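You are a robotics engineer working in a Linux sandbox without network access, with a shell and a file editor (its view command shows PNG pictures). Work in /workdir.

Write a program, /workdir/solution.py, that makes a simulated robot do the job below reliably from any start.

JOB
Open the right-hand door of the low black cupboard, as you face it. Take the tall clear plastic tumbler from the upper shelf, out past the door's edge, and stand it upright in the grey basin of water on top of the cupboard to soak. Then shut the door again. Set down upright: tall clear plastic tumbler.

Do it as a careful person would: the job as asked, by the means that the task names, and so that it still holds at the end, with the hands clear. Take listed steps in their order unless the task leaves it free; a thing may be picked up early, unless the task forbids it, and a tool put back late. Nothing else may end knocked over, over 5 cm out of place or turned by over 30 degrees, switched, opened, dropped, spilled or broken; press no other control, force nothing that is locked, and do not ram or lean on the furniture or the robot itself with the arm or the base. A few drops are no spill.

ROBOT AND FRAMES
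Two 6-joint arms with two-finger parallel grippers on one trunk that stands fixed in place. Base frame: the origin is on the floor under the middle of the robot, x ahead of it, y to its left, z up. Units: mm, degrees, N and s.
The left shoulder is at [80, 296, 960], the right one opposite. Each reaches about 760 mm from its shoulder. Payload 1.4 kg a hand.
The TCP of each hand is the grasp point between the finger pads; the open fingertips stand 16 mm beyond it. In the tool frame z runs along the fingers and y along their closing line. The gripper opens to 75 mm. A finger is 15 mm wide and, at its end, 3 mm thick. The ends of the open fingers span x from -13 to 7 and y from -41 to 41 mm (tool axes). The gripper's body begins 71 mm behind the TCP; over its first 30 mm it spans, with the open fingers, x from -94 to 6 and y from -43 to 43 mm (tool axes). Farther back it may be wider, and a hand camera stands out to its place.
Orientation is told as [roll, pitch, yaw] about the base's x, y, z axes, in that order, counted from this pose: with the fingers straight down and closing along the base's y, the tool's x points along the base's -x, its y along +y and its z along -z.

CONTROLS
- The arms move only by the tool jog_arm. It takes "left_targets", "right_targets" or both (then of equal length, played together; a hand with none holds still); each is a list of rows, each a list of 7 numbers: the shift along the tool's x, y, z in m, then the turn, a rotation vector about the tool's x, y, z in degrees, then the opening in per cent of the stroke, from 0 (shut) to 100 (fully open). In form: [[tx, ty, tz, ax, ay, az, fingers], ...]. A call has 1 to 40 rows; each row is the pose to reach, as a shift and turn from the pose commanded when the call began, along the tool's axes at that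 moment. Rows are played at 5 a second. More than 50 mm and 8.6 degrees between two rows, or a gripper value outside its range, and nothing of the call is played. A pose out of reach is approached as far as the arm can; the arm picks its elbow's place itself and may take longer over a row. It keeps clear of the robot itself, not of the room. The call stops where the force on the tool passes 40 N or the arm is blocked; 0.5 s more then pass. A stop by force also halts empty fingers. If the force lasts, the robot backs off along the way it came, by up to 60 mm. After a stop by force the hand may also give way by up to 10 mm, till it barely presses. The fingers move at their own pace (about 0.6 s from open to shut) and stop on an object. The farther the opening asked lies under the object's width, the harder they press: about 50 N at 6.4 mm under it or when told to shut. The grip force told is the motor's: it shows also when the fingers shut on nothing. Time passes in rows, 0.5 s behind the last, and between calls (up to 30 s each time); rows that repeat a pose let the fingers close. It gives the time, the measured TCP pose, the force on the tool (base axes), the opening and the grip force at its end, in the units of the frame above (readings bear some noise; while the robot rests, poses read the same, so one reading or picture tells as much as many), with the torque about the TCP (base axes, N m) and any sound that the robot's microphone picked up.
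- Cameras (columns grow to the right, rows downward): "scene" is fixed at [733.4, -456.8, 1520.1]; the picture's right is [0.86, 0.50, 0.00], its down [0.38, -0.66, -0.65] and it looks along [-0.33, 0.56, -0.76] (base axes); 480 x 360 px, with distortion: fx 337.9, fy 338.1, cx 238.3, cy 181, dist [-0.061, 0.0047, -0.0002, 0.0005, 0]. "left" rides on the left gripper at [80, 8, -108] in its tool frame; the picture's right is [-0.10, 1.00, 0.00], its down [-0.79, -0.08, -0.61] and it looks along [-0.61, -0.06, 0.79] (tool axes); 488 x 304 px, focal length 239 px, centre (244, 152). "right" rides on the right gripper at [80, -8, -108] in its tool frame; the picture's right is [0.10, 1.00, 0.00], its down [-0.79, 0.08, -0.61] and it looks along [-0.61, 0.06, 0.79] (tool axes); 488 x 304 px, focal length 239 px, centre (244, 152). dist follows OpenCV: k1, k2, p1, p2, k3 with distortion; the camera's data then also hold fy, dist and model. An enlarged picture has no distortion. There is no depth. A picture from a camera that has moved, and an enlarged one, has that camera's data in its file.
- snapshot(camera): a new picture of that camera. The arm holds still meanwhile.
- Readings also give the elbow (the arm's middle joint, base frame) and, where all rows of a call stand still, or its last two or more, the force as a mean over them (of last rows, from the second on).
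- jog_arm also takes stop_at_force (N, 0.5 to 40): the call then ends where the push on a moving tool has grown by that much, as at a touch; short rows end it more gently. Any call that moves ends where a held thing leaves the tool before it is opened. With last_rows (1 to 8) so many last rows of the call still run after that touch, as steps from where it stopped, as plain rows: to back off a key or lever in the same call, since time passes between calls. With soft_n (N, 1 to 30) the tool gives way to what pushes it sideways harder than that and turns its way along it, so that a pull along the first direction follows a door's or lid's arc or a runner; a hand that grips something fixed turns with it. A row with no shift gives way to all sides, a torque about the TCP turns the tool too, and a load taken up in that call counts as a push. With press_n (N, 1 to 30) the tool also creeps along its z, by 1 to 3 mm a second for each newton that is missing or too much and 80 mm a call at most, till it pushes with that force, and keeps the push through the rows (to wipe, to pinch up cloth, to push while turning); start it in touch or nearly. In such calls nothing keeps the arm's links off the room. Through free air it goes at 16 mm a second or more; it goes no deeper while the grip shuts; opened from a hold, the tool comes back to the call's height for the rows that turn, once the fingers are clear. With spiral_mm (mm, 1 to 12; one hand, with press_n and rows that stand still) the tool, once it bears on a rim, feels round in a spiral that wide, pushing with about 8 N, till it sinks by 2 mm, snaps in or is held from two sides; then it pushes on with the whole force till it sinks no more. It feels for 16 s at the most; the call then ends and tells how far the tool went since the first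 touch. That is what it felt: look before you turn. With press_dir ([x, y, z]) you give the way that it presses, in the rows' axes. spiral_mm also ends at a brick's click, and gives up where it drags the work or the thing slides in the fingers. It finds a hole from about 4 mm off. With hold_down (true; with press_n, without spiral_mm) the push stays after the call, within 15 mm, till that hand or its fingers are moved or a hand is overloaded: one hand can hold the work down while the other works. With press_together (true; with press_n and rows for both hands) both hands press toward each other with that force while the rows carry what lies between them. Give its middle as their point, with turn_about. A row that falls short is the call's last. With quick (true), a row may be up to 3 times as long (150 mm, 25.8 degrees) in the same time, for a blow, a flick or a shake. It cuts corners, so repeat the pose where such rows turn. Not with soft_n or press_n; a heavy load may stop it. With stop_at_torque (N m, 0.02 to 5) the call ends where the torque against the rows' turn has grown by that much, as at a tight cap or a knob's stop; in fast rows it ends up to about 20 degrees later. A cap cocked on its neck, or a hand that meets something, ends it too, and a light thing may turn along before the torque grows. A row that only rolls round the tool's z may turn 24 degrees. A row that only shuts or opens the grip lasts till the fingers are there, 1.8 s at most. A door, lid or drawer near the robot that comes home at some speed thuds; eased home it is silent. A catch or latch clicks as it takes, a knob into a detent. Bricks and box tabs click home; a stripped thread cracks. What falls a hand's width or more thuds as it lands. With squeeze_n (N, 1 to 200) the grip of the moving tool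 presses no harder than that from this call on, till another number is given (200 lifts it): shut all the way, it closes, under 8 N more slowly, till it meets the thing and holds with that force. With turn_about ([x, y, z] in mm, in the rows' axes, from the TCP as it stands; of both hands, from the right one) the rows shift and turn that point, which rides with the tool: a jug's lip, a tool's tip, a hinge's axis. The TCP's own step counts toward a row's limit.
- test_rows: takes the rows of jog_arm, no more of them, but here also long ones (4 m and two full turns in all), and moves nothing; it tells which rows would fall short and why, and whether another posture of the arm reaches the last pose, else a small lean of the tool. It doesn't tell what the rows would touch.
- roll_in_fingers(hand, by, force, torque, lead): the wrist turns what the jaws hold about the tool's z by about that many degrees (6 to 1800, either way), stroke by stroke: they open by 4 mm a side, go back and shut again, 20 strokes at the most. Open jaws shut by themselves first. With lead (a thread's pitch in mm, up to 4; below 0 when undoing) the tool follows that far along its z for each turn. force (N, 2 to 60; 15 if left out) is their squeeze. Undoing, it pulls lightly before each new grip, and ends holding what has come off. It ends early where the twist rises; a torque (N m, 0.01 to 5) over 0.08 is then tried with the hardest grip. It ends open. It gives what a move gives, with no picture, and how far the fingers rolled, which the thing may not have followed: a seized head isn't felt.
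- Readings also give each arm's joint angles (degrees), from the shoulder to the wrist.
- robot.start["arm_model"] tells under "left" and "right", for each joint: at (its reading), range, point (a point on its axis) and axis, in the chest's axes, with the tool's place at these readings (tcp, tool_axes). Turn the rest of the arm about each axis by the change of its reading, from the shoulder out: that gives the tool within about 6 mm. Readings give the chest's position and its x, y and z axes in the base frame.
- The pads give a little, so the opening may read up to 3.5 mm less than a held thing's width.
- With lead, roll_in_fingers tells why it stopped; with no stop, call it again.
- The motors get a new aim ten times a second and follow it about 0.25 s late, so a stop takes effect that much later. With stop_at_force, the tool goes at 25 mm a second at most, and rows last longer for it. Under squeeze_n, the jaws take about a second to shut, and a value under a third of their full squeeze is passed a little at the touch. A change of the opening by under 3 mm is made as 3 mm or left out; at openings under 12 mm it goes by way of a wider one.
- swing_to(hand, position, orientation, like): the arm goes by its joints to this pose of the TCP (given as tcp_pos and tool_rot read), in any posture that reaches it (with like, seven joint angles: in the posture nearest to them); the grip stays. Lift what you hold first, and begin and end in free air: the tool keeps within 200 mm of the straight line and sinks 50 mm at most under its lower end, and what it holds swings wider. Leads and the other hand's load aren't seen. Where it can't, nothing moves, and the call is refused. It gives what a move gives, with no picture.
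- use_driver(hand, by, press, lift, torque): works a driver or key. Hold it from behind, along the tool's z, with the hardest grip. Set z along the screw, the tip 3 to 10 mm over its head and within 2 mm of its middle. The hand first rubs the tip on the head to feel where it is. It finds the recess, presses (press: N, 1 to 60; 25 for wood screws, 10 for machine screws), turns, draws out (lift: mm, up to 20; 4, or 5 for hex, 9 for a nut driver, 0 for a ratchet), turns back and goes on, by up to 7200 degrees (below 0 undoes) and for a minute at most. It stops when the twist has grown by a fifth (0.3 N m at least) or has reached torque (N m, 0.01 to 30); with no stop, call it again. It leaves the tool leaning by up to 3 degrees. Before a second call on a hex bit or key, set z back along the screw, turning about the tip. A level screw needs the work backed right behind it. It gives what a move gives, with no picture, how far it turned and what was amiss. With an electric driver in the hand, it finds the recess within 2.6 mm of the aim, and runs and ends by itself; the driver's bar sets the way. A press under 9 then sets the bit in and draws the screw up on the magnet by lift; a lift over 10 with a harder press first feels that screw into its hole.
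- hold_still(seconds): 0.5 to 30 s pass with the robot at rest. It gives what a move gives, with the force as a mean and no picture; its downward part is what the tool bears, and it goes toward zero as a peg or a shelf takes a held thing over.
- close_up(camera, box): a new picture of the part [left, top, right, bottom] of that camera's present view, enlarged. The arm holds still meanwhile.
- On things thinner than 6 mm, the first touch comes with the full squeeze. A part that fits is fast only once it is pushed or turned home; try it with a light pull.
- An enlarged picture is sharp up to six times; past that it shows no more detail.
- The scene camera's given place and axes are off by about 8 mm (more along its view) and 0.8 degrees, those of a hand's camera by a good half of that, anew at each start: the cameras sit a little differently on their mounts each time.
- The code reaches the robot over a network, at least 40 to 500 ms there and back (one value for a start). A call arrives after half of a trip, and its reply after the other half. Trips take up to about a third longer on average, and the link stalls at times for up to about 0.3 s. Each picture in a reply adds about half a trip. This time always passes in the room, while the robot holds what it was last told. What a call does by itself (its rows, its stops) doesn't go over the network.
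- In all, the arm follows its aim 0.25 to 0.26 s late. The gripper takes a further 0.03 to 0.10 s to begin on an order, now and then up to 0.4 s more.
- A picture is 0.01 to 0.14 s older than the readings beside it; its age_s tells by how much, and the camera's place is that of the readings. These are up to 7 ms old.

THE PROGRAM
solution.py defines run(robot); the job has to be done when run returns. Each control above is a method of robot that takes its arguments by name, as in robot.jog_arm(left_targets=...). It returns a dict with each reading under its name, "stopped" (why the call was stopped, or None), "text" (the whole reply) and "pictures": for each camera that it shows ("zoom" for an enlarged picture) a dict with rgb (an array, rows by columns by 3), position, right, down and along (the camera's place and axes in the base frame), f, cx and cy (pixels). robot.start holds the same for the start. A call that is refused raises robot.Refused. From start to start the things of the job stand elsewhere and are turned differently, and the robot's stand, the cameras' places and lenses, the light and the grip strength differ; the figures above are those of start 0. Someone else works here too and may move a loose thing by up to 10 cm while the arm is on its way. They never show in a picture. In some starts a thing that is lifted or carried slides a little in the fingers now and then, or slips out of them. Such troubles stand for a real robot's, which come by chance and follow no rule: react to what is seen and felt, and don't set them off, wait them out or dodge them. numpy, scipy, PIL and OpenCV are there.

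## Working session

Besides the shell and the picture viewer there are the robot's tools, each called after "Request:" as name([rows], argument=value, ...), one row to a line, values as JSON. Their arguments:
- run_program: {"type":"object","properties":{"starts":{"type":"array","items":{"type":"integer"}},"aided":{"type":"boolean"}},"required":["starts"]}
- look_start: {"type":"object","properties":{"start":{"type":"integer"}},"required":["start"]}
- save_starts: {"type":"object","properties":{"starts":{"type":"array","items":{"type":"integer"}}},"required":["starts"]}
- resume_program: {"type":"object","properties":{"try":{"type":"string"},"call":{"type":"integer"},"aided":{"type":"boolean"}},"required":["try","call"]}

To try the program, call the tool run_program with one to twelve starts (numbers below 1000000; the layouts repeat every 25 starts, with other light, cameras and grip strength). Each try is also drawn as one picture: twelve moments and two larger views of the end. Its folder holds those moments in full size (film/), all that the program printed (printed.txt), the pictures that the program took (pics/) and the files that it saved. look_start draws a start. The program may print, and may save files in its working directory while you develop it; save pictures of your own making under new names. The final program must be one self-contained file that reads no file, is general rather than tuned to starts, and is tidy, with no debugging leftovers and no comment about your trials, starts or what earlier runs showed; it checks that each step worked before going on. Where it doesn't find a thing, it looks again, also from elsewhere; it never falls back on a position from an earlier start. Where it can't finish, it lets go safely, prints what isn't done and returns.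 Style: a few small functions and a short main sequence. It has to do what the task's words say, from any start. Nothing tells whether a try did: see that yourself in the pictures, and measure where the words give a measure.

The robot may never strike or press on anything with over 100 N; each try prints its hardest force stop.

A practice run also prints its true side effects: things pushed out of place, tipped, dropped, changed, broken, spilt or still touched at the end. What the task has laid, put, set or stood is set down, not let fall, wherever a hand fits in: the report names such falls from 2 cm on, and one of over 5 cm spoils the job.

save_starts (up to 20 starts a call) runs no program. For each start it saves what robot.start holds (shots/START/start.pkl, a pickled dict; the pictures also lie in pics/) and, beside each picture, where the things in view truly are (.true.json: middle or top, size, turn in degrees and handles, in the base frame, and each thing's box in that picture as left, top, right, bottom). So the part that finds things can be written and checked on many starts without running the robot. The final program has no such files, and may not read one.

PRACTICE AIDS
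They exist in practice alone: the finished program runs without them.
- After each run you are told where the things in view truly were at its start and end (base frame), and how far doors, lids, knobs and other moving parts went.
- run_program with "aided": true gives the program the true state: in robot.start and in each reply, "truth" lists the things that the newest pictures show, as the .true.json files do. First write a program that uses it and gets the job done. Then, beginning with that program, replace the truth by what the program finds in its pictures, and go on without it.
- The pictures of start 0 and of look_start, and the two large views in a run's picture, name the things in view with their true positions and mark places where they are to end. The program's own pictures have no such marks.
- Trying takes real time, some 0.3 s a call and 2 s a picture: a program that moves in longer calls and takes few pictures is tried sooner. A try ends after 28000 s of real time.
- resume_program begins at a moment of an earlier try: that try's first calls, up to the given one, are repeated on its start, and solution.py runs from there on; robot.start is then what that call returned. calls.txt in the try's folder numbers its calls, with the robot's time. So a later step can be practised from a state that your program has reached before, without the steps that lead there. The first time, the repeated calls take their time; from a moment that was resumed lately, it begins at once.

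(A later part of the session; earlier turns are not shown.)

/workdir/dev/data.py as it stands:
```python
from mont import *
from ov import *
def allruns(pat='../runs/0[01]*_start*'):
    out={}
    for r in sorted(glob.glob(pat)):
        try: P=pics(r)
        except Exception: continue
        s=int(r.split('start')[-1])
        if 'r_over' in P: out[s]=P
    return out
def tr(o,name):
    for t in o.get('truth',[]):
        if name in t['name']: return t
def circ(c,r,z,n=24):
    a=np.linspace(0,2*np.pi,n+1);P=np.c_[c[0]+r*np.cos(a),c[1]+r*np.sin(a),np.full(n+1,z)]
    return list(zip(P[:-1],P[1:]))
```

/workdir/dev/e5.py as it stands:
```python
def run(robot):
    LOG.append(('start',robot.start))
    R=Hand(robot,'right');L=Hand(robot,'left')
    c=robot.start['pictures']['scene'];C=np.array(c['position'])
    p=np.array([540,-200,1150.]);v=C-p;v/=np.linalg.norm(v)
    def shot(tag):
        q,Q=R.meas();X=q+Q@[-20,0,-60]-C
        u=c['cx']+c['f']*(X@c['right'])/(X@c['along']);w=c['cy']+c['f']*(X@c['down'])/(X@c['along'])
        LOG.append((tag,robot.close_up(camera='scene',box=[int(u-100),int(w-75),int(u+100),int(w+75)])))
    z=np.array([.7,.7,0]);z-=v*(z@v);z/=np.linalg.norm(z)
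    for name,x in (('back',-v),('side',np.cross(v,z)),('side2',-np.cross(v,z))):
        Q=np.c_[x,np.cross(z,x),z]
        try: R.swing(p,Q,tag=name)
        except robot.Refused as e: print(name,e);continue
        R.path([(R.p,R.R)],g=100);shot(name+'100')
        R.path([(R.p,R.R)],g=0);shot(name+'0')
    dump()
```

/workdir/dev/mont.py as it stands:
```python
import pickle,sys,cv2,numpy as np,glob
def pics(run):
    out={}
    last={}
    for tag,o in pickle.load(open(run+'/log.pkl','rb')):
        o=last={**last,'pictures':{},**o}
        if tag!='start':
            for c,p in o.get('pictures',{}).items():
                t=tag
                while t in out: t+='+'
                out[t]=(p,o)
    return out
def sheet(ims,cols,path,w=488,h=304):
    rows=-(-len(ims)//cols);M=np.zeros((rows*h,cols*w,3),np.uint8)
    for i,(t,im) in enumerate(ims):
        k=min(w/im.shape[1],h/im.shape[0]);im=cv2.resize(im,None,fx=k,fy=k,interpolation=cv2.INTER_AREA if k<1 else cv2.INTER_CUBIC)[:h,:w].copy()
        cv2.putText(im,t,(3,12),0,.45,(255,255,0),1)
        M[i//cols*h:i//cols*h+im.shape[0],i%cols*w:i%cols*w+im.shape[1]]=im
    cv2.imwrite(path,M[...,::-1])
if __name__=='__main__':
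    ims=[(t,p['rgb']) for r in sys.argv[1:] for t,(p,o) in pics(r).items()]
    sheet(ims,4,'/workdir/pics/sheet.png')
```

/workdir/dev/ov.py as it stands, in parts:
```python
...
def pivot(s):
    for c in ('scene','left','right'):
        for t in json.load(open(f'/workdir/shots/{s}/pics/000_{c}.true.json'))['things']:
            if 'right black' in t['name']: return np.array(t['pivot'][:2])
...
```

View /workdir/pics/sheet.png

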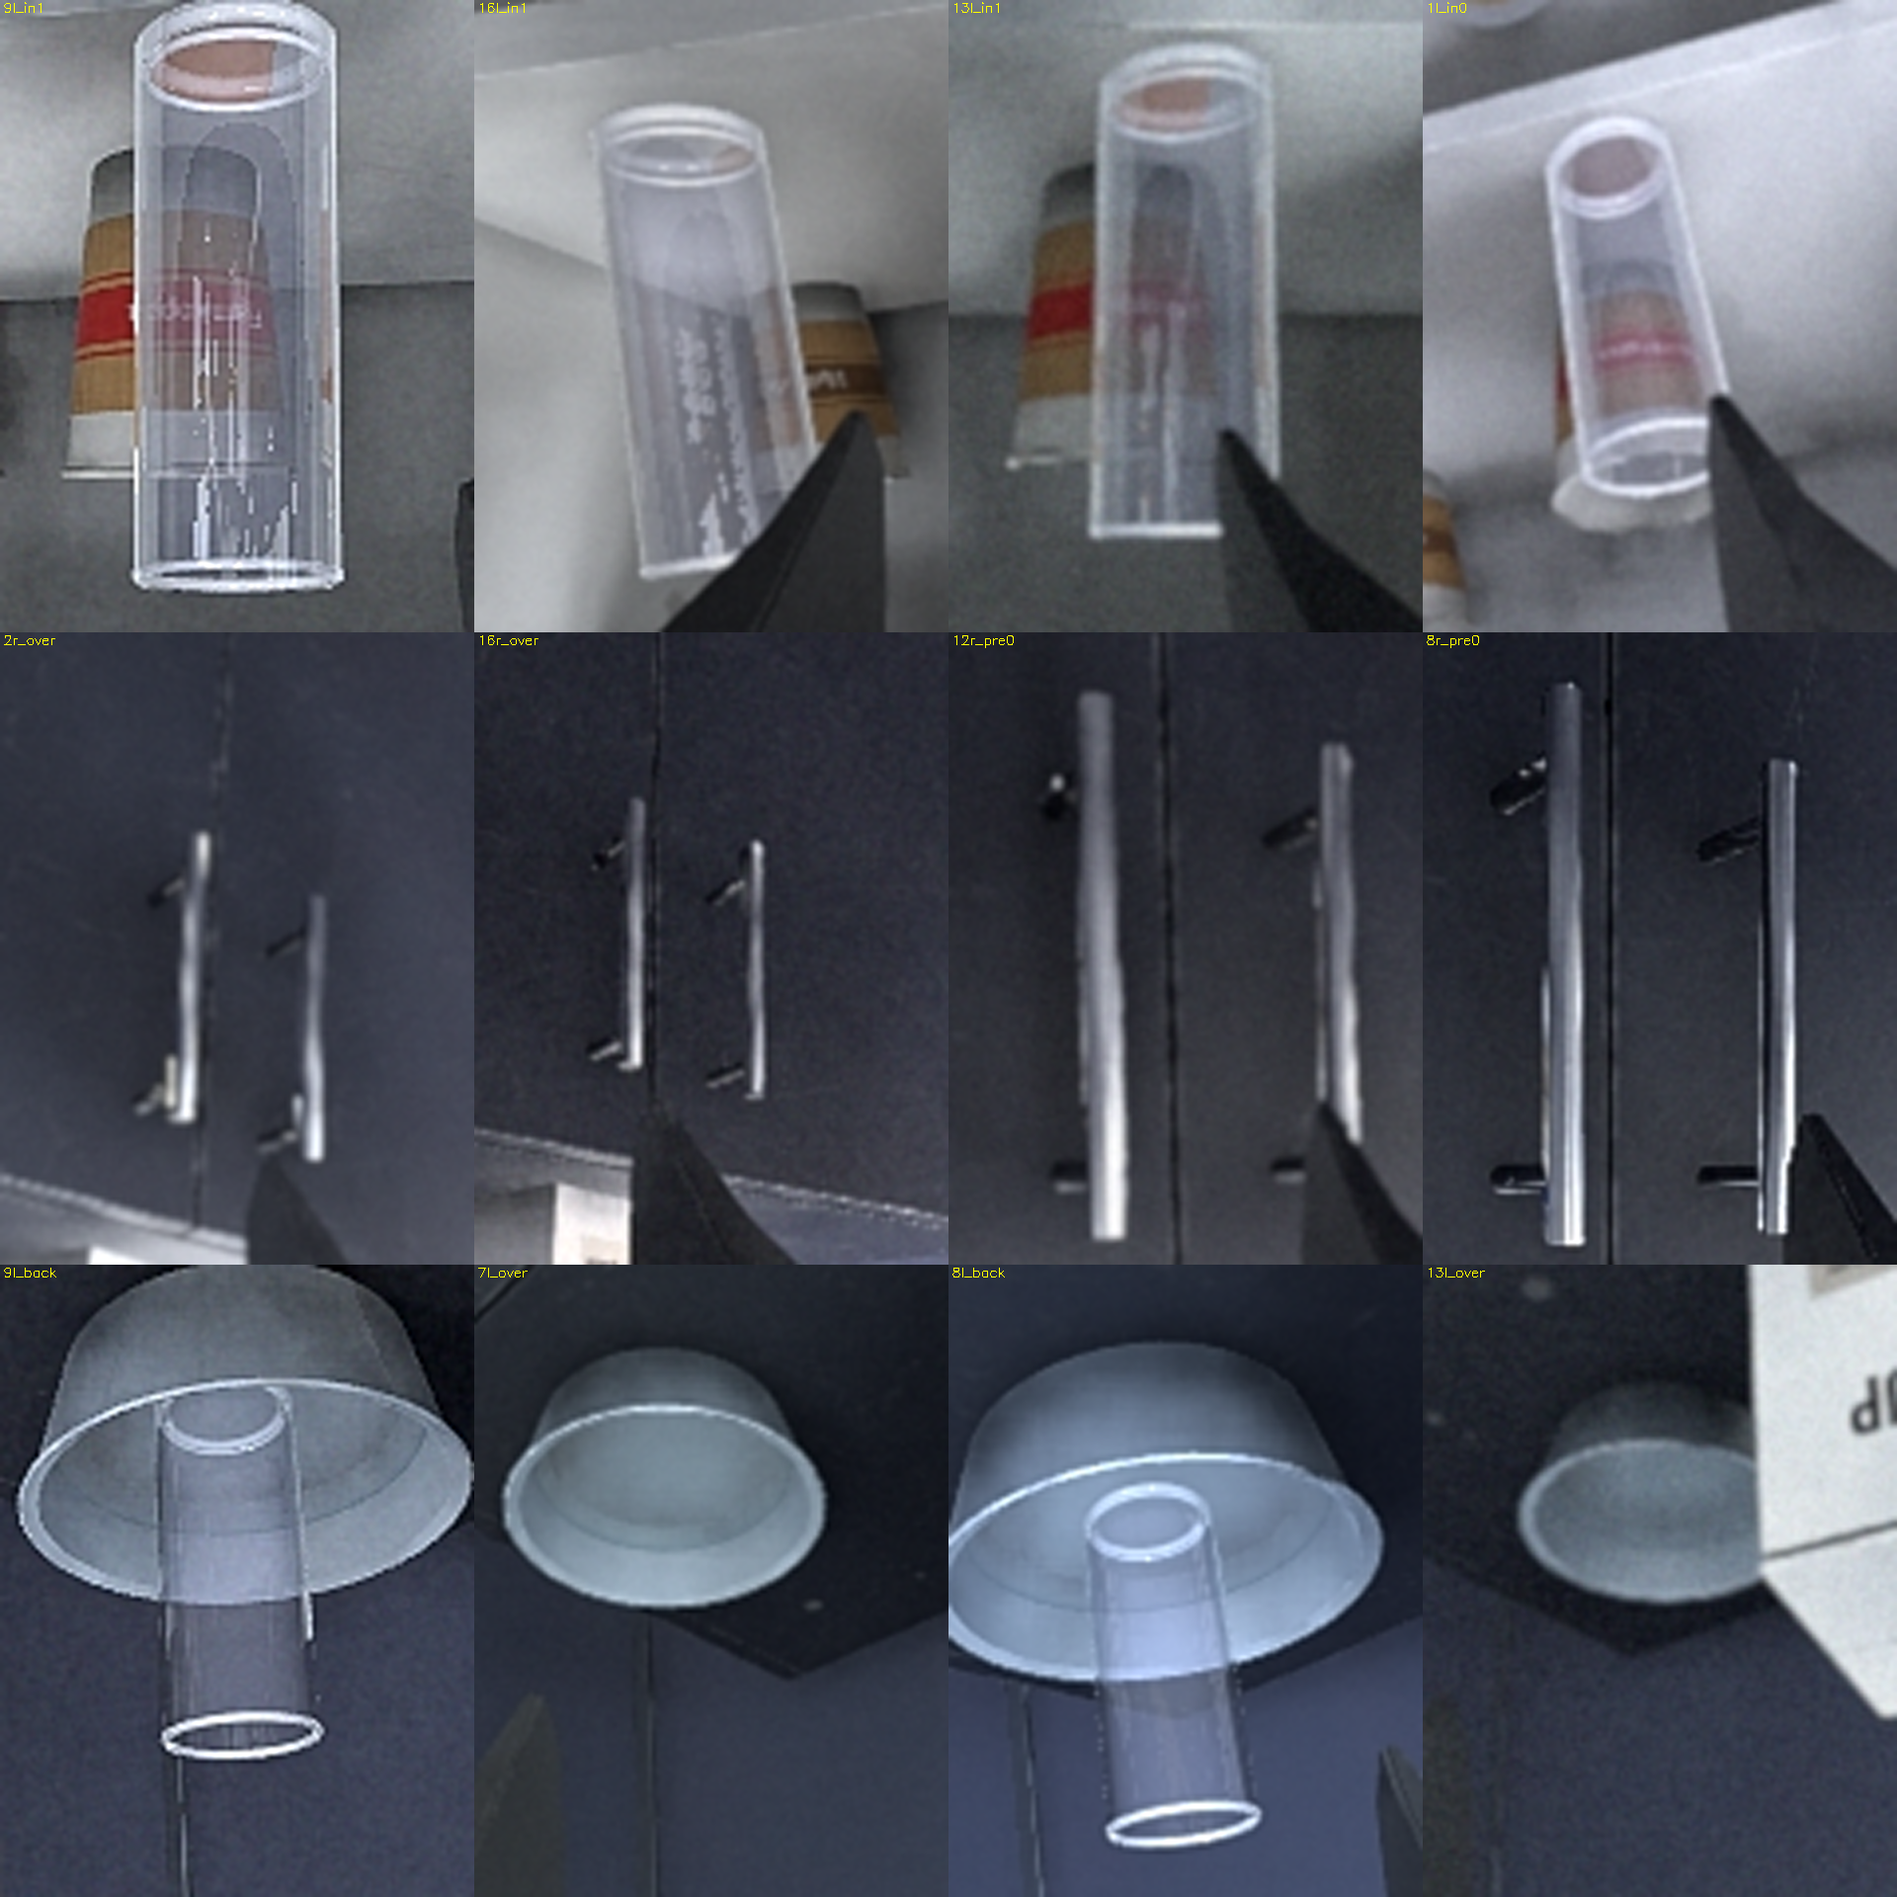

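```bash
cd /workdir/dev; cat > vis.py <<'E'
import cv2
import numpy as np
from scipy.spatial.transform import Rotation as Rot

EDGE, BRIGHT, DARK = range(3)   # a step (bright on its left), a bright line, a dark line
BINS = 16
RNG = np.random.default_rng(0)


def stroke(kind, corners, count):
    """Points along a polyline, as rows of place, direction and kind."""
    corners = np.array(corners, float)
    along = np.r_[0, np.cumsum(np.linalg.norm(np.diff(corners, axis=0), axis=1))]
    at = (np.arange(count) + .5) / count * along[-1]
    here, ahead = (np.stack([np.interp(s, along, c) for c in corners.T], 1) for s in (at, at + .01))
    return np.c_[here, ahead - here, np.full(count, kind)]


def ring(kind, radius, z, count, arc=(0, 360)):
    a = np.radians(np.linspace(*arc, 200))
    return stroke(kind, np.c_[radius * np.cos(a), radius * np.sin(a), np.full(200, z)], count)


def line_maps(rgb):
    """How strongly each kind of line shows at each pixel, in each direction: 0 to 1."""
    grey = np.log(rgb.astype(np.float32).mean(2) + 15)
    gy, gx = np.gradient(cv2.GaussianBlur(grey, (0, 0), .9))
    (gyy, gxy), (_, gxx) = (np.gradient(cv2.GaussianBlur(g, (0, 0), .7)) for g in (gy, gx))
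    maps = np.zeros((3, BINS) + grey.shape, np.float32)
    for k in range(BINS):
        c, s = np.cos(2 * np.pi * k / BINS), np.sin(2 * np.pi * k / BINS)
        step = s * gx - c * gy
        bend = s * s * gxx - 2 * s * c * gxy + c * c * gyy
        clutter = .5 * np.abs(gxx + gyy - bend) + .3 * np.abs(step)
        maps[:, k] = step - np.abs(c * gx + s * gy), 3 * (-bend - clutter), 3 * (bend - clutter)
    maps = np.maximum(maps - .005, 0)
    return maps / (maps + .04)


def widen(maps, pixels):
    size = (2 * pixels + 1,) * 2
    return np.array([[cv2.blur(cv2.dilate(m, np.ones(size)), (pixels + 1,) * 2) for m in kind] for kind in maps])


def project(view, model, poses, round_):
    eye, axes = view["position"], np.array([view["right"], view["down"], view["along"]])
    yaw = poses[:, 3].copy()
    if round_:
        yaw = np.degrees(np.arctan2(poses[:, 1] - eye[1], poses[:, 0] - eye[0]))
    to_cam = axes @ Rot.from_rotvec(-poses[:, 4:] @ np.eye(3)[:2], degrees=True).as_matrix()
    turn = (to_cam @ Rot.from_euler("z", yaw, degrees=True).as_matrix()).astype(np.float32)
    origin = np.einsum("nij,nj->ni", to_cam, poses[:, :3] - view["tcp"]) + axes @ (view["tcp"] - eye)
    x, y, z = (turn @ model[:, :3].T.astype(np.float32) + origin[..., None].astype(np.float32)).swapaxes(0, 1)
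    dx, dy, dz = (turn @ model[:, 3:6].T.astype(np.float32)).swapaxes(0, 1)
    z = np.maximum(z, 1)
    return view["cx"] + view["f"] * x / z, view["cy"] + view["f"] * y / z, np.arctan2(dy * z - y * dz, dx * z - x * dz)


def match(view, maps, model, poses, round_):
    col, row, angle = project(view, model, poses, round_)
    col, row = np.rint(col).astype(int), np.rint(row).astype(int)
    height, width = maps.shape[2:]
    inside = (col >= 0) & (col < width) & (row >= 0) & (row < height)
    k = np.rint(angle * BINS / (2 * np.pi)).astype(int) % BINS
    seen = maps[model[:, 6].astype(int), k, row * inside, col * inside]
    return np.where(inside, seen, .2).mean(1), seen * inside, inside


def fit(view, model, guess, spread, round_=False, n=20000):
    guess, spread = np.array(guess, float), np.array(spread, float)
    fine = line_maps(view["rgb"])
    steps = RNG.uniform(-1, 1, (n, 6))
    for pixels, keep, rounds in ((6, 400, 15), (2, 200, 25), (0, 80, 80)):
        maps = widen(fine, pixels)

        def score(s):
            return match(view, maps, model, guess + s * spread, round_)[0] - .02 * (s ** 2).sum(1) - (np.abs(s).max(1) > 1.3)
        scores = score(steps)
        best = np.argsort(-scores)[:keep]
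        steps, scores = steps[best], scores[best]
        for _ in range(rounds):
            a, b = steps[RNG.integers(keep, size=(2, keep))]
            good = steps[np.argsort(-scores)[RNG.integers(keep // 5, size=keep)]]
            trial = steps + (good - steps) * RNG.uniform(0, 1, (keep, 1)) + (a - b) * RNG.uniform(0, .8, (keep, 1))
            new = score(trial)
            steps[new > scores], scores[new > scores] = trial[new > scores], new[new > scores]
    pose = guess + steps[scores.argmax()] * spread
    _, seen, inside = match(view, fine, model, pose[None], round_)
    return pose, seen.sum() / max(inside.sum(), len(model) / 2)
E
cat > tv.py <<'E'
from data import *
from vis import *
import time
np.set_printoptions(precision=1,suppress=True,linewidth=200)
def view(D,tag):
    p,o=D[tag];h={'l':'left','r':'right'}[tag[0]]
    return {**p,'tcp':np.array(o[h+'_tcp_pos'],float)},o
def show(v,model,pose,round_,box=None,k=2):
    im=cv2.resize((255*(v['rgb']/255.)**.8).astype(np.uint8),None,fx=k,fy=k,interpolation=cv2.INTER_CUBIC)
    c,r,a=project(v,model,pose[None],round_)
    for x,y,m in zip(c[0],r[0],model):
        if abs(x)<2000 and abs(y)<2000: cv2.circle(im,(int((x+.5)*k),int((y+.5)*k)),1 if k<3 else 2,[(0,255,0),(255,0,0),(0,200,255)][int(m[6])],-1)
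    if box:
        x=int(np.clip(np.median(c)*k-box[0]//2,0,im.shape[1]-box[0]));y=int(np.clip(np.median(r)*k-box[1]//2,0,im.shape[0]-box[1]))
        im=im[y:y+box[1],x:x+box[0]]
    return im
E
cat > t1.py <<'E'
from tv import *
D=allruns()
TUM=np.vstack([ring(BRIGHT,27.5,139,28),ring(BRIGHT,22.5,6,16),ring(EDGE,25.5,0,8,(250,110))]+
   [stroke(BRIGHT,[(-3,s*25,0),(-3,s*28,140)],14) for s in(1,-1)]+[stroke(EDGE,[(-3,s*26,0),(-3,s*29,140)][::-s],12) for s in(1,-1)])
ims=[]
for s in sorted(D)[1:]:
  for tag in sys.argv[1:]:
    if tag not in D[s]: continue
    v,o=view(D[s],tag);t=np.array(tr(o,'tumbler')['centre']);t[2]=449
    g=np.r_[pivot(s),449]+230*U-100*N;t0=time.time()
    p,q=fit(v,TUM,[*g,0,0,0],[200,200,15,0,7,7],True)
    print(s,tag,p[:3]-t,p[4:],'%.2f'%q,'%.1fs'%(time.time()-t0))
    ims.append((f'{s} {q:.2f}',show(v,TUM,p,True,(240,420),3)))
sheet(ims,8,'/workdir/pics/sheet.png',240,420)
E
python t1.py l_in0
```

```text
1 l_in0 [16.1 -1.6 -3.1] [1.3 1.7] 0.47 0.4s
2 l_in0 [12.2 -4.6 -0.4] [1.1 0.8] 0.50 0.3s
3 l_in0 [-0.9  6.1 -4.9] [ 3.2 -0.8] 0.55 0.3s
4 l_in0 [3.8 9.2 0.2] [-0.5 -0.3] 0.60 0.3s
5 l_in0 [15.6  1.5 -4.4] [-4.7 -5.3] 0.49 0.2s
6 l_in0 [ 2.7  3.5 -2.9] [ 2. -1.] 0.42 0.3s
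7 l_in0 [ 0.7  6.7 -0.5] [ 3.  -0.2] 0.58 0.3s
8 l_in0 [-12.4 -11.1  -6. ] [2.9 1.4] 0.65 0.3s
9 l_in0 [ 4.4  8.9 -1.4] [-1.7 -2.8] 0.54 0.3s
10 l_in0 [ 6.9  5.5 -0.9] [4.3 2.7] 0.52 0.3s
11 l_in0 [ 1.6 11.3 -3.4] [ 0.5 -3.1] 0.55 0.3s
12 l_in0 [18.4 19.4 -2.3] [ 0.5 -1.8] 0.56 0.3s
13 l_in0 [29.1 15.2 -3.7] [-0.5 -5.3] 0.38 0.3s
14 l_in0 [ 1.1 30.5 -2.1] [2.7 0.6] 0.33 0.3s
15 l_in0 [-5.1 -8.5 -0.5] [ 3.3 -1.3] 0.56 0.2s
16 l_in0 [12.2  1.8  1.1] [2.4 3. ] 0.25 0.3s
17 l_in0 [10.4  9.7 -3.4] [ 1.2 -1.9] 0.56 0.3s
18 l_in0 [14.   4.7  1.9] [1.  0.7] 0.51 0.3s
19 l_in0 [-3.1 18.3 -0.6] [2.6 4.2] 0.45 0.3s
20 l_in0 [ 5.2  0.5 -1.5] [ 2.8 -0.2] 0.56 0.3s
21 l_in0 [13.4  0.1  1.7] [-1.   3.2] 0.47 0.3s
22 l_in0 [-0.2 11.5 -0.2] [1.5 2. ] 0.52 0.2s
23 l_in0 [ 3.7 17.8 -6.5] [-1.  -2.6] 0.50 0.2s
24 l_in0 [ 3.2 -1.6 -2.1] [ 2.7 -1.2] 0.20 0.2s
```

View /workdir/pics/sheet.png

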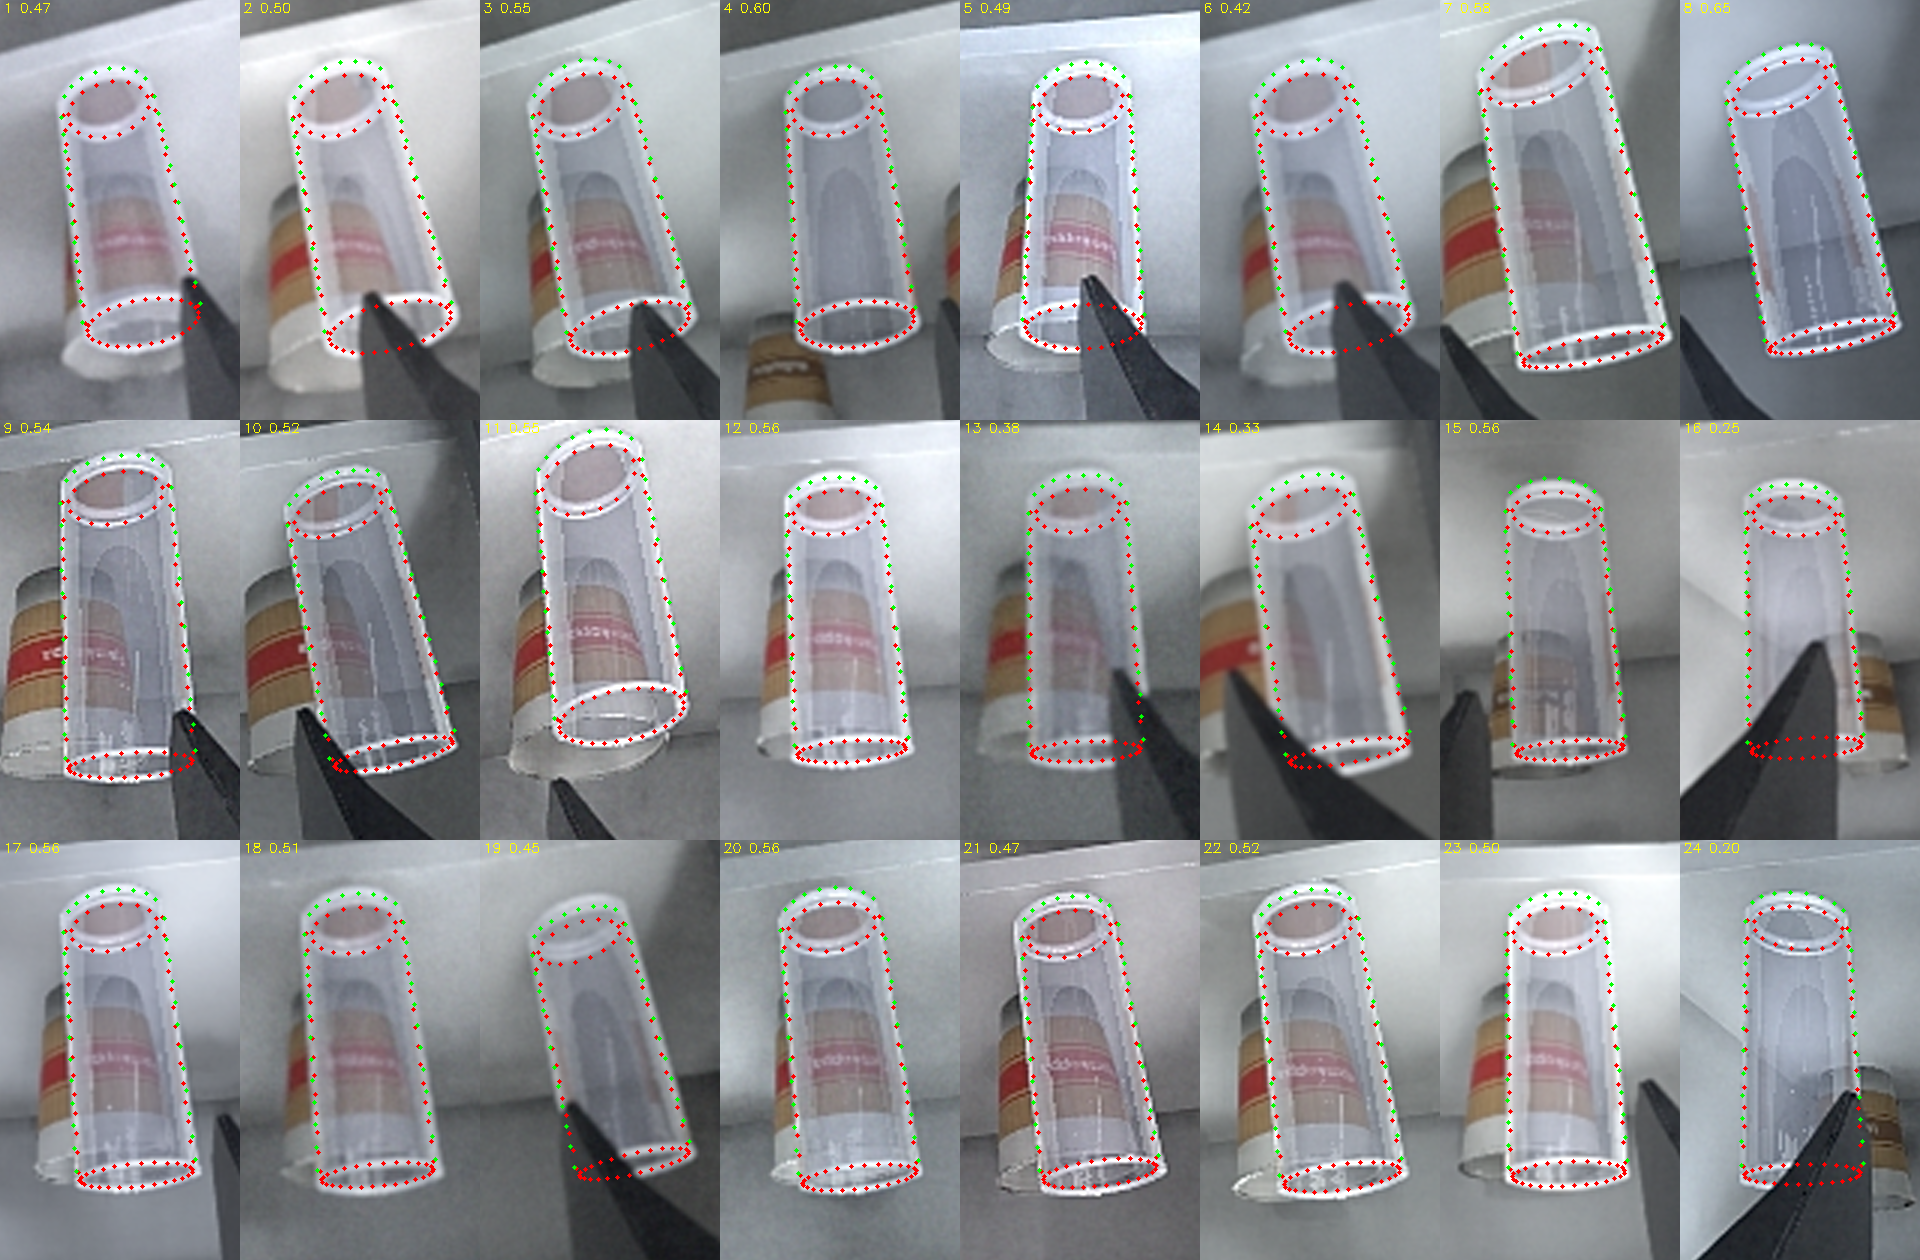

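```bash
cd /workdir/dev; cat > calib.py <<'E'
from tv import *
def calibrate(build,par,items,round_,rounds=3,step=.5,span=6,fixed=()):
    "items: (view, guess, spread, truth)"
    maps=[line_maps(v['rgb']).astype(np.float16) for v,*_ in items]
    for it in range(rounds):
        M=build(**par);res=[fit(v,M,g,s,round_,n=3000) for v,g,s,t in items]
        P=[r[0] for r in res]
        rel=[]
        for (v,g,s,t),p in zip(items,P):
            d=t[:3]-v['position'];r=np.linalg.norm(d);f=np.r_[d[:2],0];f/=np.linalg.norm(f);e=p[:3]-t[:3]
            rel.append([e@f,e@np.cross([0,0,1],f),e[2],100*(e@d)/r/r,p[4:]@f[:2],p[4:]@np.cross([0,0,1],f)[:2],p[3]-(t[3] if len(t)>3 else 0)])
        print({k:round(float(x),1) for k,x in par.items()},'q %.3f min %.2f'%(np.mean([r[1] for r in res]),np.min([r[1] for r in res])),'\n  fwd,left,z,%range,roll,pitch,yaw mean',np.mean(rel,0),'sd',np.std(rel,0))
        if it==rounds-1: break
        for k in par:
            if k in fixed: continue
            c=par[k]+step*np.arange(-span,span+1)
            sc=[np.mean([match(v,m,Mk,p[None],round_)[0][0] for (v,*_),m,p in zip(items,maps,P)]) for Mk in (build(**{**par,k:x}) for x in c)]
            par[k]=c[np.argmax(sc)]
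    M=build(**par)
    seen=[match(v,m,M,p[None],round_)[1:] for (v,*_),m,p in zip(items,maps,P)]
    print((100*np.sum([s[0][0] for s in seen],0,dtype=float)/np.maximum(1,np.sum([s[1][0] for s in seen],0))).astype(int))
    return par,P,rel
E
cat > t2.py <<'E'
from calib import *
D=allruns()
def build(rt,zt,rb,zb,re,ze,s0,s1,e0,e1,rc,zc):
    return np.vstack([ring(BRIGHT,rt,zt,28),ring(BRIGHT,rb,zb,16),ring(EDGE,re,ze,8,(250,110)),ring(BRIGHT,rc,zc,8,(250,110))]+
   [stroke(BRIGHT,[(-3,s*s0,0),(-3,s*s1,140)],14) for s in(1,-1)]+[stroke(EDGE,[(-3,s*e0,0),(-3,s*e1,140)][::-s],12) for s in(1,-1)])
items=[]
for s in sorted(D):
  for tag in ('l_in0','l_in1','l_in2','l_in3'):
    if tag not in D[s] or s in(16,24): continue
    v,o=view(D[s],tag);t=np.array(tr(o,'tumbler')['centre']);t[2]=449
    items.append((v,[*t,0,0,0],[40,40,15,0,7,7],t))
par=dict(rt=28,zt=139,rb=22.5,zb=6,re=27,ze=0,s0=26,s1=27.5,e0=27.5,e1=29,rc=26,zc=1)
calibrate(build,par,items,True,4,fixed=('zt',))
E
python t2.py
```

```text
{'rt': 28.0, 'zt': 139.0, 'rb': 22.5, 'zb': 6.0, 're': 27.0, 'ze': 0.0, 's0': 26.0, 's1': 27.5, 'e0': 27.5, 'e1': 29.0, 'rc': 26.0, 'zc': 1.0} q 0.495 min 0.25 
  fwd,left,z,%range,roll,pitch,yaw mean [ 8.6  0.1 -1.5  2.5  0.3 -0.7  0. ] sd [9.4 5.9 3.9 2.9 2.7 1.6 0. ]
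{'rt': 28.0, 'zt': 139.0, 'rb': 25.5, 'zb': 3.5, 're': 24.0, 'ze': 1.5, 's0': 26.0, 's1': 27.5, 'e0': 27.5, 'e1': 30.0, 'rc': 26.0, 'zc': 1.0} q 0.514 min 0.26 
  fwd,left,z,%range,roll,pitch,yaw mean [10.1 -0.1 -1.8  2.9  0.2 -0.7  0. ] sd [8.6 6.3 3.4 2.6 2.9 1.5 0. ]
{'rt': 28.0, 'zt': 139.0, 'rb': 25.5, 'zb': 3.5, 're': 21.0, 'ze': 3.0, 's0': 26.0, 's1': 27.5, 'e0': 27.5, 'e1': 30.0, 'rc': 23.0, 'zc': -2.0} q 0.574 min 0.32 
  fwd,left,z,%range,roll,pitch,yaw mean [ 8.7 -0.1 -2.1  2.5  0.2 -0.6  0. ] sd [8.6 6.1 3.8 2.6 2.9 1.5 0. ]
{'rt': 28.0, 'zt': 139.0, 'rb': 25.0, 'zb': 3.5, 're': 21.0, 'ze': 3.0, 's0': 26.0, 's1': 27.5, 'e0': 27.5, 'e1': 30.0, 'rc': 23.0, 'zc': -2.0} q 0.562 min 0.22 
  fwd,left,z,%range,roll,pitch,yaw mean [ 8.4  0.1 -2.   2.5  0.3 -0.6  0. ] sd [8.8 6.  3.4 2.6 2.7 1.5 0. ]
[52 54 58 49 47 47 40 41 47 47 60 60 61 56 58 58 55 51 43 43 36 37 42 47 52 53 59 56 48 49 24 16 49 50 57 59 60 64 46 59 41 36 56 56 55 65 66 63 65 65 66 55 48 57 65 64 62 63 57 52 39 49 51 58 66 69
 68 64 66 60 58 52 51 42 40 46 46 59 58 65 68 69 65 63 52 51 49 45 62 68 69 70 69 71 67 62 57 52 46 40 53 59 62 69 71 76 77 75 63 52 50 55]
```

```bash
cd /workdir/dev; cat > t2.py <<'E'
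from calib import *
D=allruns()
def build(rt,zt,rb,zb,s0,s1,e0,e1,rc,zc):
    return np.vstack([ring(BRIGHT,rt,zt,32),ring(BRIGHT,rb,zb,16),ring(BRIGHT,rc,zc,10,(100,260))]+
   [stroke(BRIGHT,[(-3,s*s0,6),(-3,s*s1,138)],14) for s in(1,-1)]+[stroke(EDGE,[(-3,s*e0,6),(-3,s*e1,138)][::-s],12) for s in(1,-1)])
items=[]
for s in sorted(D):
  for tag in ('l_in0','l_in1','l_in2','l_in3'):
    if tag not in D[s] or s in(16,24): continue
    v,o=view(D[s],tag);t=np.array(tr(o,'tumbler')['centre']);t[2]=449
    items.append((v,[*t,0,0,0],[40,40,15,0,7,7],t))
par=dict(rt=27.3,zt=138.5,rb=24.8,zb=6.3,s0=25.4,s1=26.8,e0=26.9,e1=29.2,rc=22.5,zc=1)
par,P,rel=calibrate(build,par,items,True,3,step=.25,fixed=('zt',))
E
python t2.py
cat > t3.py <<'E'
from calib import *
D=allruns()
# door frame: origin on the floor under the right handle, x into the cupboard, y to the left
def build(w,z0,z1,y2,gx,gy,p0,p1,top):
    bars=[stroke(EDGE,[(0,y+w,z1),(0,y+w,z0),(0,y-w,z0),(0,y-w,z1),(0,y+w,z1)],2)[:0] for y in (0,y2)]
    for y in (0,y2):
        bars+=[stroke(EDGE,[(0,y+w,z1),(0,y+w,z0)],14),stroke(EDGE,[(0,y-w,z0),(0,y-w,z1)],14),stroke(EDGE,[(0,y+3,z0),(0,y-3,z0)],4),stroke(EDGE,[(0,y-3,z1),(0,y+3,z1)],4)]
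        bars+=[stroke(DARK,[(14,y,z),(34,y,z)],3) for z in (p0,p1)]
    return np.vstack(bars+[stroke(DARK,[(gx,gy,500),(gx,gy,790)],14),stroke(EDGE,[(gx,-340,top),(gx,400,top)][::-1],24)])
items=[]
for s in sorted(D):
  for tag in ('r_over','r_pre0','r_pre1'):
    if tag not in D[s]: continue
    v,o=view(D[s],tag);t=np.r_[np.r_[pivot(s),0]+352*U+38*N,45]
    items.append((v,[*t,0,0],[40,40,15,8,8,8],t))
par=dict(w=5,z0=590,z1=750,y2=94,gx=38,gy=47,p0=606,p1=734,top=797)
par,P,rel=calibrate(build,par,items,False,3,step=.5,fixed=())
M=build(**par)
sheet([('',show(v,M,p,False)) for (v,*_),p in list(zip(items,P))[3:12]],3,'/workdir/pics/sheet.png',650,405)
E
python t3.py
```

```text
{'rt': 27.3, 'zt': 138.5, 'rb': 24.8, 'zb': 6.3, 's0': 25.4, 's1': 26.8, 'e0': 26.9, 'e1': 29.2, 'rc': 22.5, 'zc': 1.0} q 0.563 min 0.24 
  fwd,left,z,%range,roll,pitch,yaw mean [ 2.6 -0.2 -0.7  0.9  0.1 -0.8  0. ] sd [8.2 6.  4.  2.6 2.8 1.5 0. ]
{'rt': 27.3, 'zt': 138.5, 'rb': 24.8, 'zb': 6.3, 's0': 25.4, 's1': 26.8, 'e0': 26.9, 'e1': 29.2, 'rc': 22.5, 'zc': 1.0} q 0.570 min 0.30 
  fwd,left,z,%range,roll,pitch,yaw mean [ 3.3  0.1 -0.9  1.   0.2 -0.8  0. ] sd [8.2 6.1 3.6 2.4 2.9 1.6 0. ]
{'rt': 27.3, 'zt': 138.5, 'rb': 24.8, 'zb': 6.3, 's0': 25.4, 's1': 26.8, 'e0': 26.9, 'e1': 29.2, 'rc': 22.5, 'zc': 0.5} q 0.565 min 0.24 
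  fwd,left,z,%range,roll,pitch,yaw mean [ 3.6  0.1 -1.1  1.2  0.3 -0.7  0. ] sd [8.6 6.4 3.7 2.6 3.  1.6 0. ]
[57 56 57 55 53 50 47 39 45 48 52 60 66 70 69 67 68 67 66 60 52 46 46 42 50 52 56 56 61 59 61 57 41 38 17 19 51 51 61 58 59 61 41 58 36 27 43 46 33 51 58 65 65 65 67 61 51 48 39 49 54 60 59 62 61 59
 64 61 60 55 53 39 43 58 56 65 66 69 69 69 72 61 53 51 51 46 61 64 65 67 68 71 68 63 57 50 43 38 57 61 69 69 75 72 75 72 61 50 51 55]
{'w': 5.0, 'z0': 590.0, 'z1': 750.0, 'y2': 94.0, 'gx': 38.0, 'gy': 47.0, 'p0': 606.0, 'p1': 734.0, 'top': 797.0} q 0.519 min 0.31 
  fwd,left,z,%range,roll,pitch,yaw mean [-0.9  3.9  4.4 -0.6 -0.   1.  -0.7] sd [6.4 9.  5.1 0.7 2.2 3.  1.7]
{'w': 5.0, 'z0': 590.0, 'z1': 753.0, 'y2': 94.0, 'gx': 38.0, 'gy': 46.0, 'p0': 606.0, 'p1': 732.5, 'top': 795.5} q 0.554 min 0.35 
  fwd,left,z,%range,roll,pitch,yaw mean [-1.1  4.5  4.1 -0.5  0.2  1.2 -0.3] sd [6.2 8.5 5.2 0.7 2.2 2.9 1.7]
{'w': 5.0, 'z0': 590.0, 'z1': 756.0, 'y2': 94.0, 'gx': 38.0, 'gy': 46.0, 'p0': 606.0, 'p1': 732.5, 'top': 795.5} q 0.570 min 0.38 
  fwd,left,z,%range,roll,pitch,yaw mean [-0.5  4.7  3.  -0.4  0.2  1.3 -0.5] sd [5.6 8.7 5.4 0.7 2.2 2.9 1.6]
[78 81 82 83 82 81 82 83 80 79 77 72 74 72 73 74 72 71 65 70 70 68 64 62 68 67 69 62 47 40 41 34 55 62 67 64 39 44 50 31 54 67 47 48 51 56 70 75 76 77 74 74 74 73 71 71 65 66 63 70 72 75 74 68 67 61
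 44 46 45 46 26 27 27 26 45 47 43 34 46 44 55 38 45 53 37 46 57 67 66 58 70 71 65 67 70 62 51 51 22 21 27 26 25 22 21 21 28 41 52 58 68 56 44 21 23 39 47 51 58 50 56 41]
```

View /workdir/pics/sheet.png

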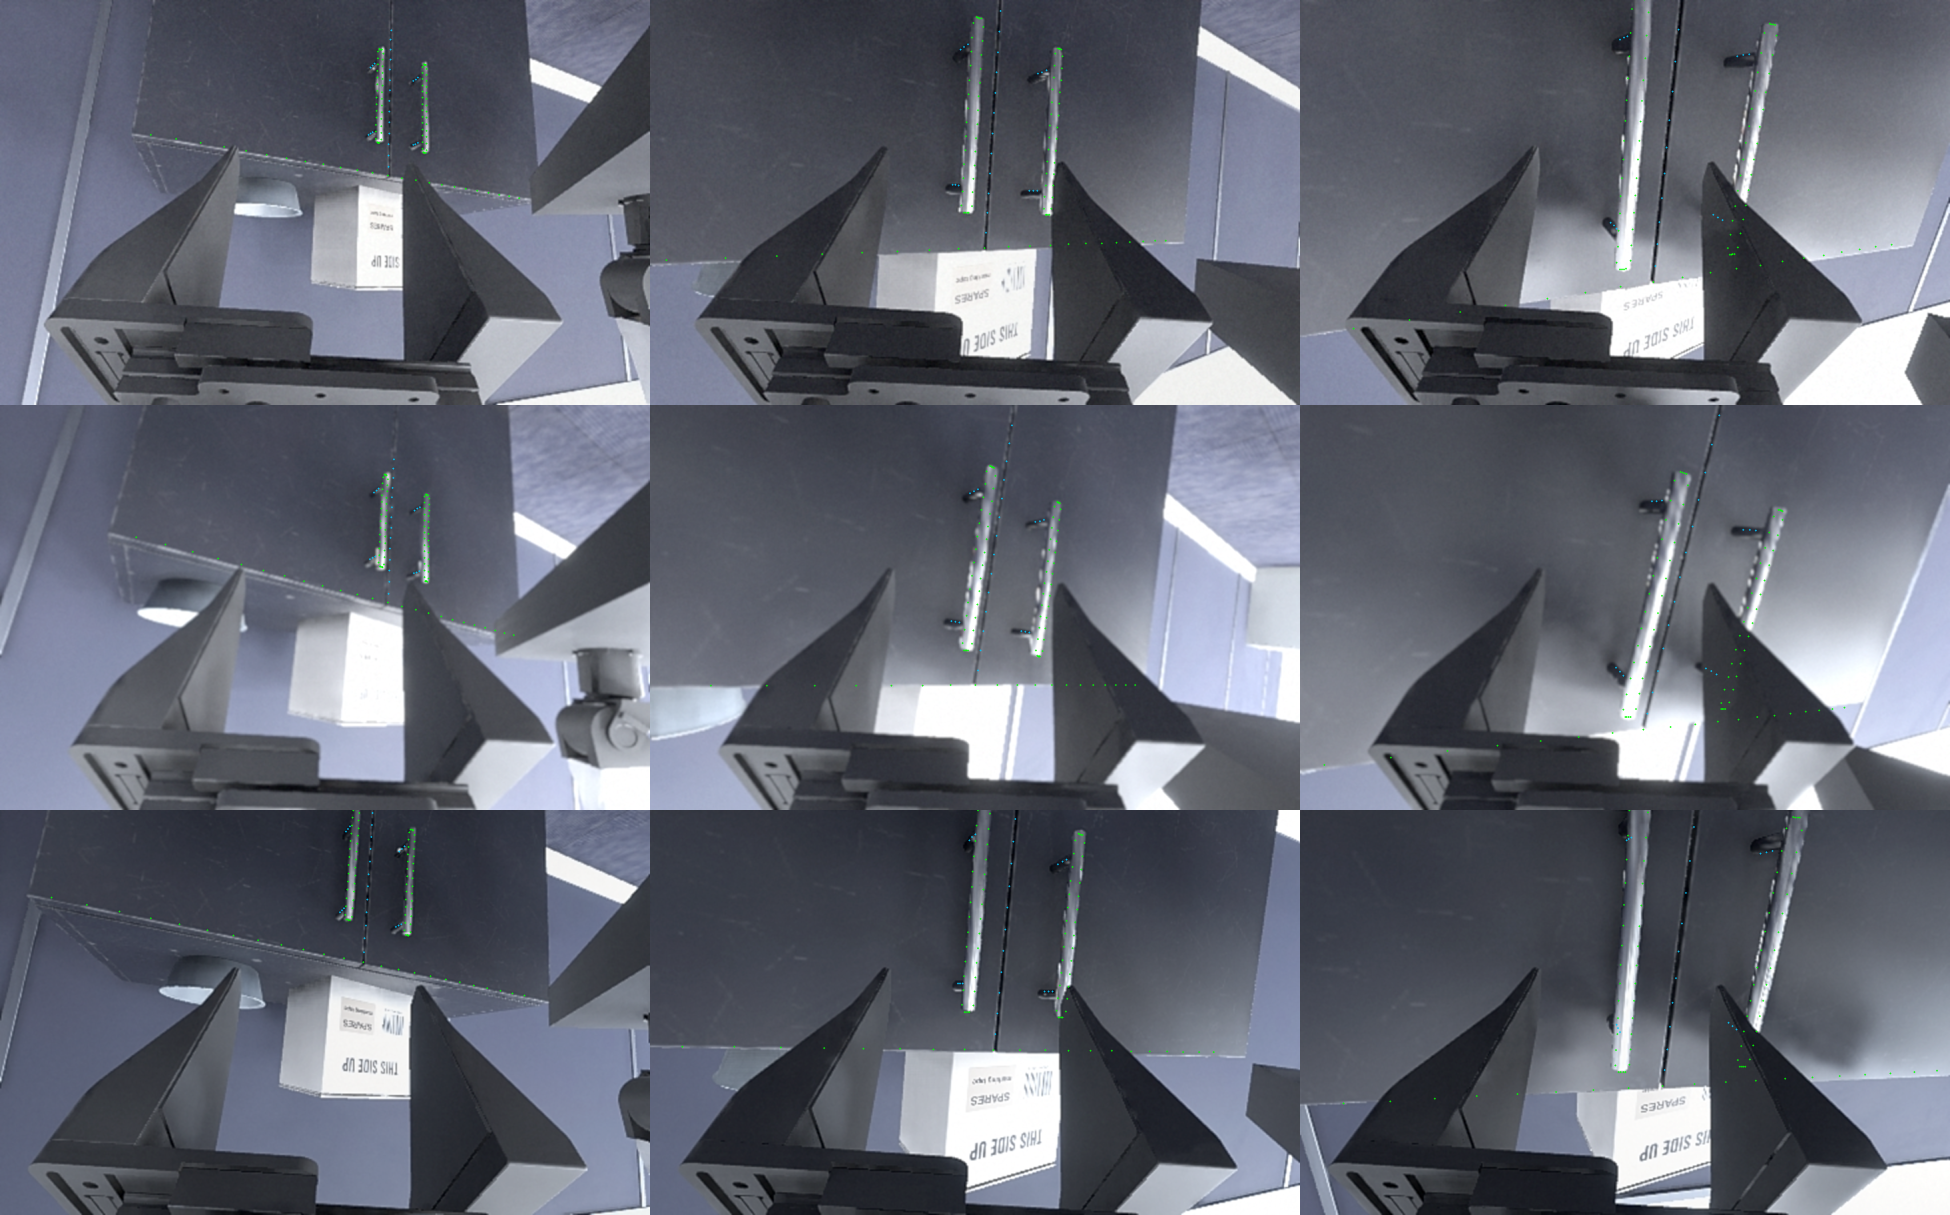

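```bash
cd /workdir/dev; sed -i 's/^par=dict(w=5.*/par=dict(w=5,z0=589,z1=757,y2=94,gx=38,gy=46,p0=606,p1=733,top=796)/; s/calibrate(build,par,items,False,3,step=.5,fixed=())/calibrate(build,par,items,False,3,step=.5,fixed=("y2",))/' t3.py; cat >> t3.py <<'E'
for tag in ('r_over','r_pre0','r_pre1'):
    r=np.array([x for x,it in zip(rel,[(s,t) for s in sorted(D) for t in ('r_over','r_pre0','r_pre1') if t in D[s]]) if it[1]==tag]);print(tag,r.mean(0),r.std(0))
for s in sorted(D):
    v,o=view(D[s],'r_over');t=np.r_[np.r_[pivot(s),0]+352*U+38*N,45]
    p,q=fit(v,M,[450,250,0,40,0,0],[250,250,15,35,8,8],n=40000)
    v2,o=view(D[s],'l_over');p2,q2=fit(v2,M,[550,250,0,20,0,0],[250,250,15,35,8,8],n=40000)
    print(s,p[:4]-t,'%.2f neg %.2f'%(q,q2))
E
python t3.py | grep -v "^\[\|^ [0-9]"
```

```text
{'w': 5.0, 'z0': 589.0, 'z1': 757.0, 'y2': 94.0, 'gx': 38.0, 'gy': 46.0, 'p0': 606.0, 'p1': 733.0, 'top': 796.0} q 0.578 min 0.39 
  fwd,left,z,%range,roll,pitch,yaw mean [ 0.5  4.5  2.9 -0.3  0.1  1.2 -0.4] sd [6.2 8.7 5.5 0.7 2.2 3.  1.7]
{'w': 5.0, 'z0': 589.0, 'z1': 757.0, 'y2': 94.0, 'gx': 38.0, 'gy': 46.0, 'p0': 606.0, 'p1': 733.0, 'top': 796.0} q 0.581 min 0.36 
  fwd,left,z,%range,roll,pitch,yaw mean [ 0.8  4.7  3.1 -0.3  0.1  1.2 -0.4] sd [6.1 8.8 5.7 0.7 2.2 2.9 1.8]
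{'w': 5.0, 'z0': 589.0, 'z1': 757.0, 'y2': 94.0, 'gx': 38.0, 'gy': 46.0, 'p0': 606.0, 'p1': 733.0, 'top': 796.0} q 0.578 min 0.39 
  fwd,left,z,%range,roll,pitch,yaw mean [ 0.2  4.6  2.9 -0.3  0.2  1.2 -0.4] sd [6.1 8.6 5.6 0.7 2.2 2.9 1.7]
r_over [-1.2  1.   2.  -0.2  0.5  0.7 -0.5] [4.7 9.5 3.6 0.3 2.  2.3 1.8]
r_pre0 [-0.4  5.   2.3 -0.3  0.1  1.5 -0.5] [7.1 6.5 6.2 0.7 2.  2.7 1.3]
r_pre1 [ 2.2  7.9  4.3 -0.5 -0.1  1.6 -0.3] [5.8 8.  6.4 0.9 2.5 3.4 1.9]
0 [ 2.1  1.9  7.  -2.8] 0.57 neg 0.19
1 [-10.7 -10.8   0.1  -0.5] 0.67 neg 0.23
2 [23.  -0.2  7.3 -5.5] 0.57 neg 0.26
3 [-10.3  22.8  -1.1   0. ] 0.50 neg 0.17
4 [ 3.2 -2.1  4.2 -3.5] 0.71 neg 0.21
5 [-6.9  1.2  6.7  3.7] 0.59 neg 0.15
6 [ 6.9 16.8  5.8  0.2] 0.59 neg 0.14
7 [-1.6 -8.3  5.5 -2.2] 0.74 neg 0.30
8 [-20.   -7.    6.7   3.3] 0.69 neg 0.24
9 [ 8.7 -5.2 -5.7 -5.2] 0.61 neg 0.21
10 [-7.  -3.5  6.9 -0.2] 0.64 neg 0.22
11 [-11.2   4.8   1.1  -1. ] 0.68 neg 0.17
12 [-3.9 18.8  2.5  3.8] 0.66 neg 0.23
13 [ 7.5 -4.1 -0.2 -0.1] 0.65 neg 0.22
14 [-5.9 19.9  7.4 -0.6] 0.66 neg 0.25
15 [  9.2 -18.4   1.3  -3.6] 0.70 neg 0.19
16 [ 2.5 -6.   2.6 -2.2] 0.68 neg 0.24
17 [-0.3  5.2  0.2 -0.8] 0.61 neg 0.12
18 [-14.4  -5.6   0.6   2.4] 0.58 neg 0.13
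19 [ 7.2  1.7  6.6 -4.9] 0.58 neg 0.19
20 [-8.9 -4.4 -0.1 -0.9] 0.64 neg 0.18
21 [  4.1 -23.7   0.7  -4.4] 0.68 neg 0.15
22 [ 9.6  7.9 12.8 -0.6] 0.60 neg 0.13
23 [-11.7   4.2   1.    1. ] 0.61 neg 0.21
24 [-4.4  8.1 -0.1  1. ] 0.66 neg 0.14
```

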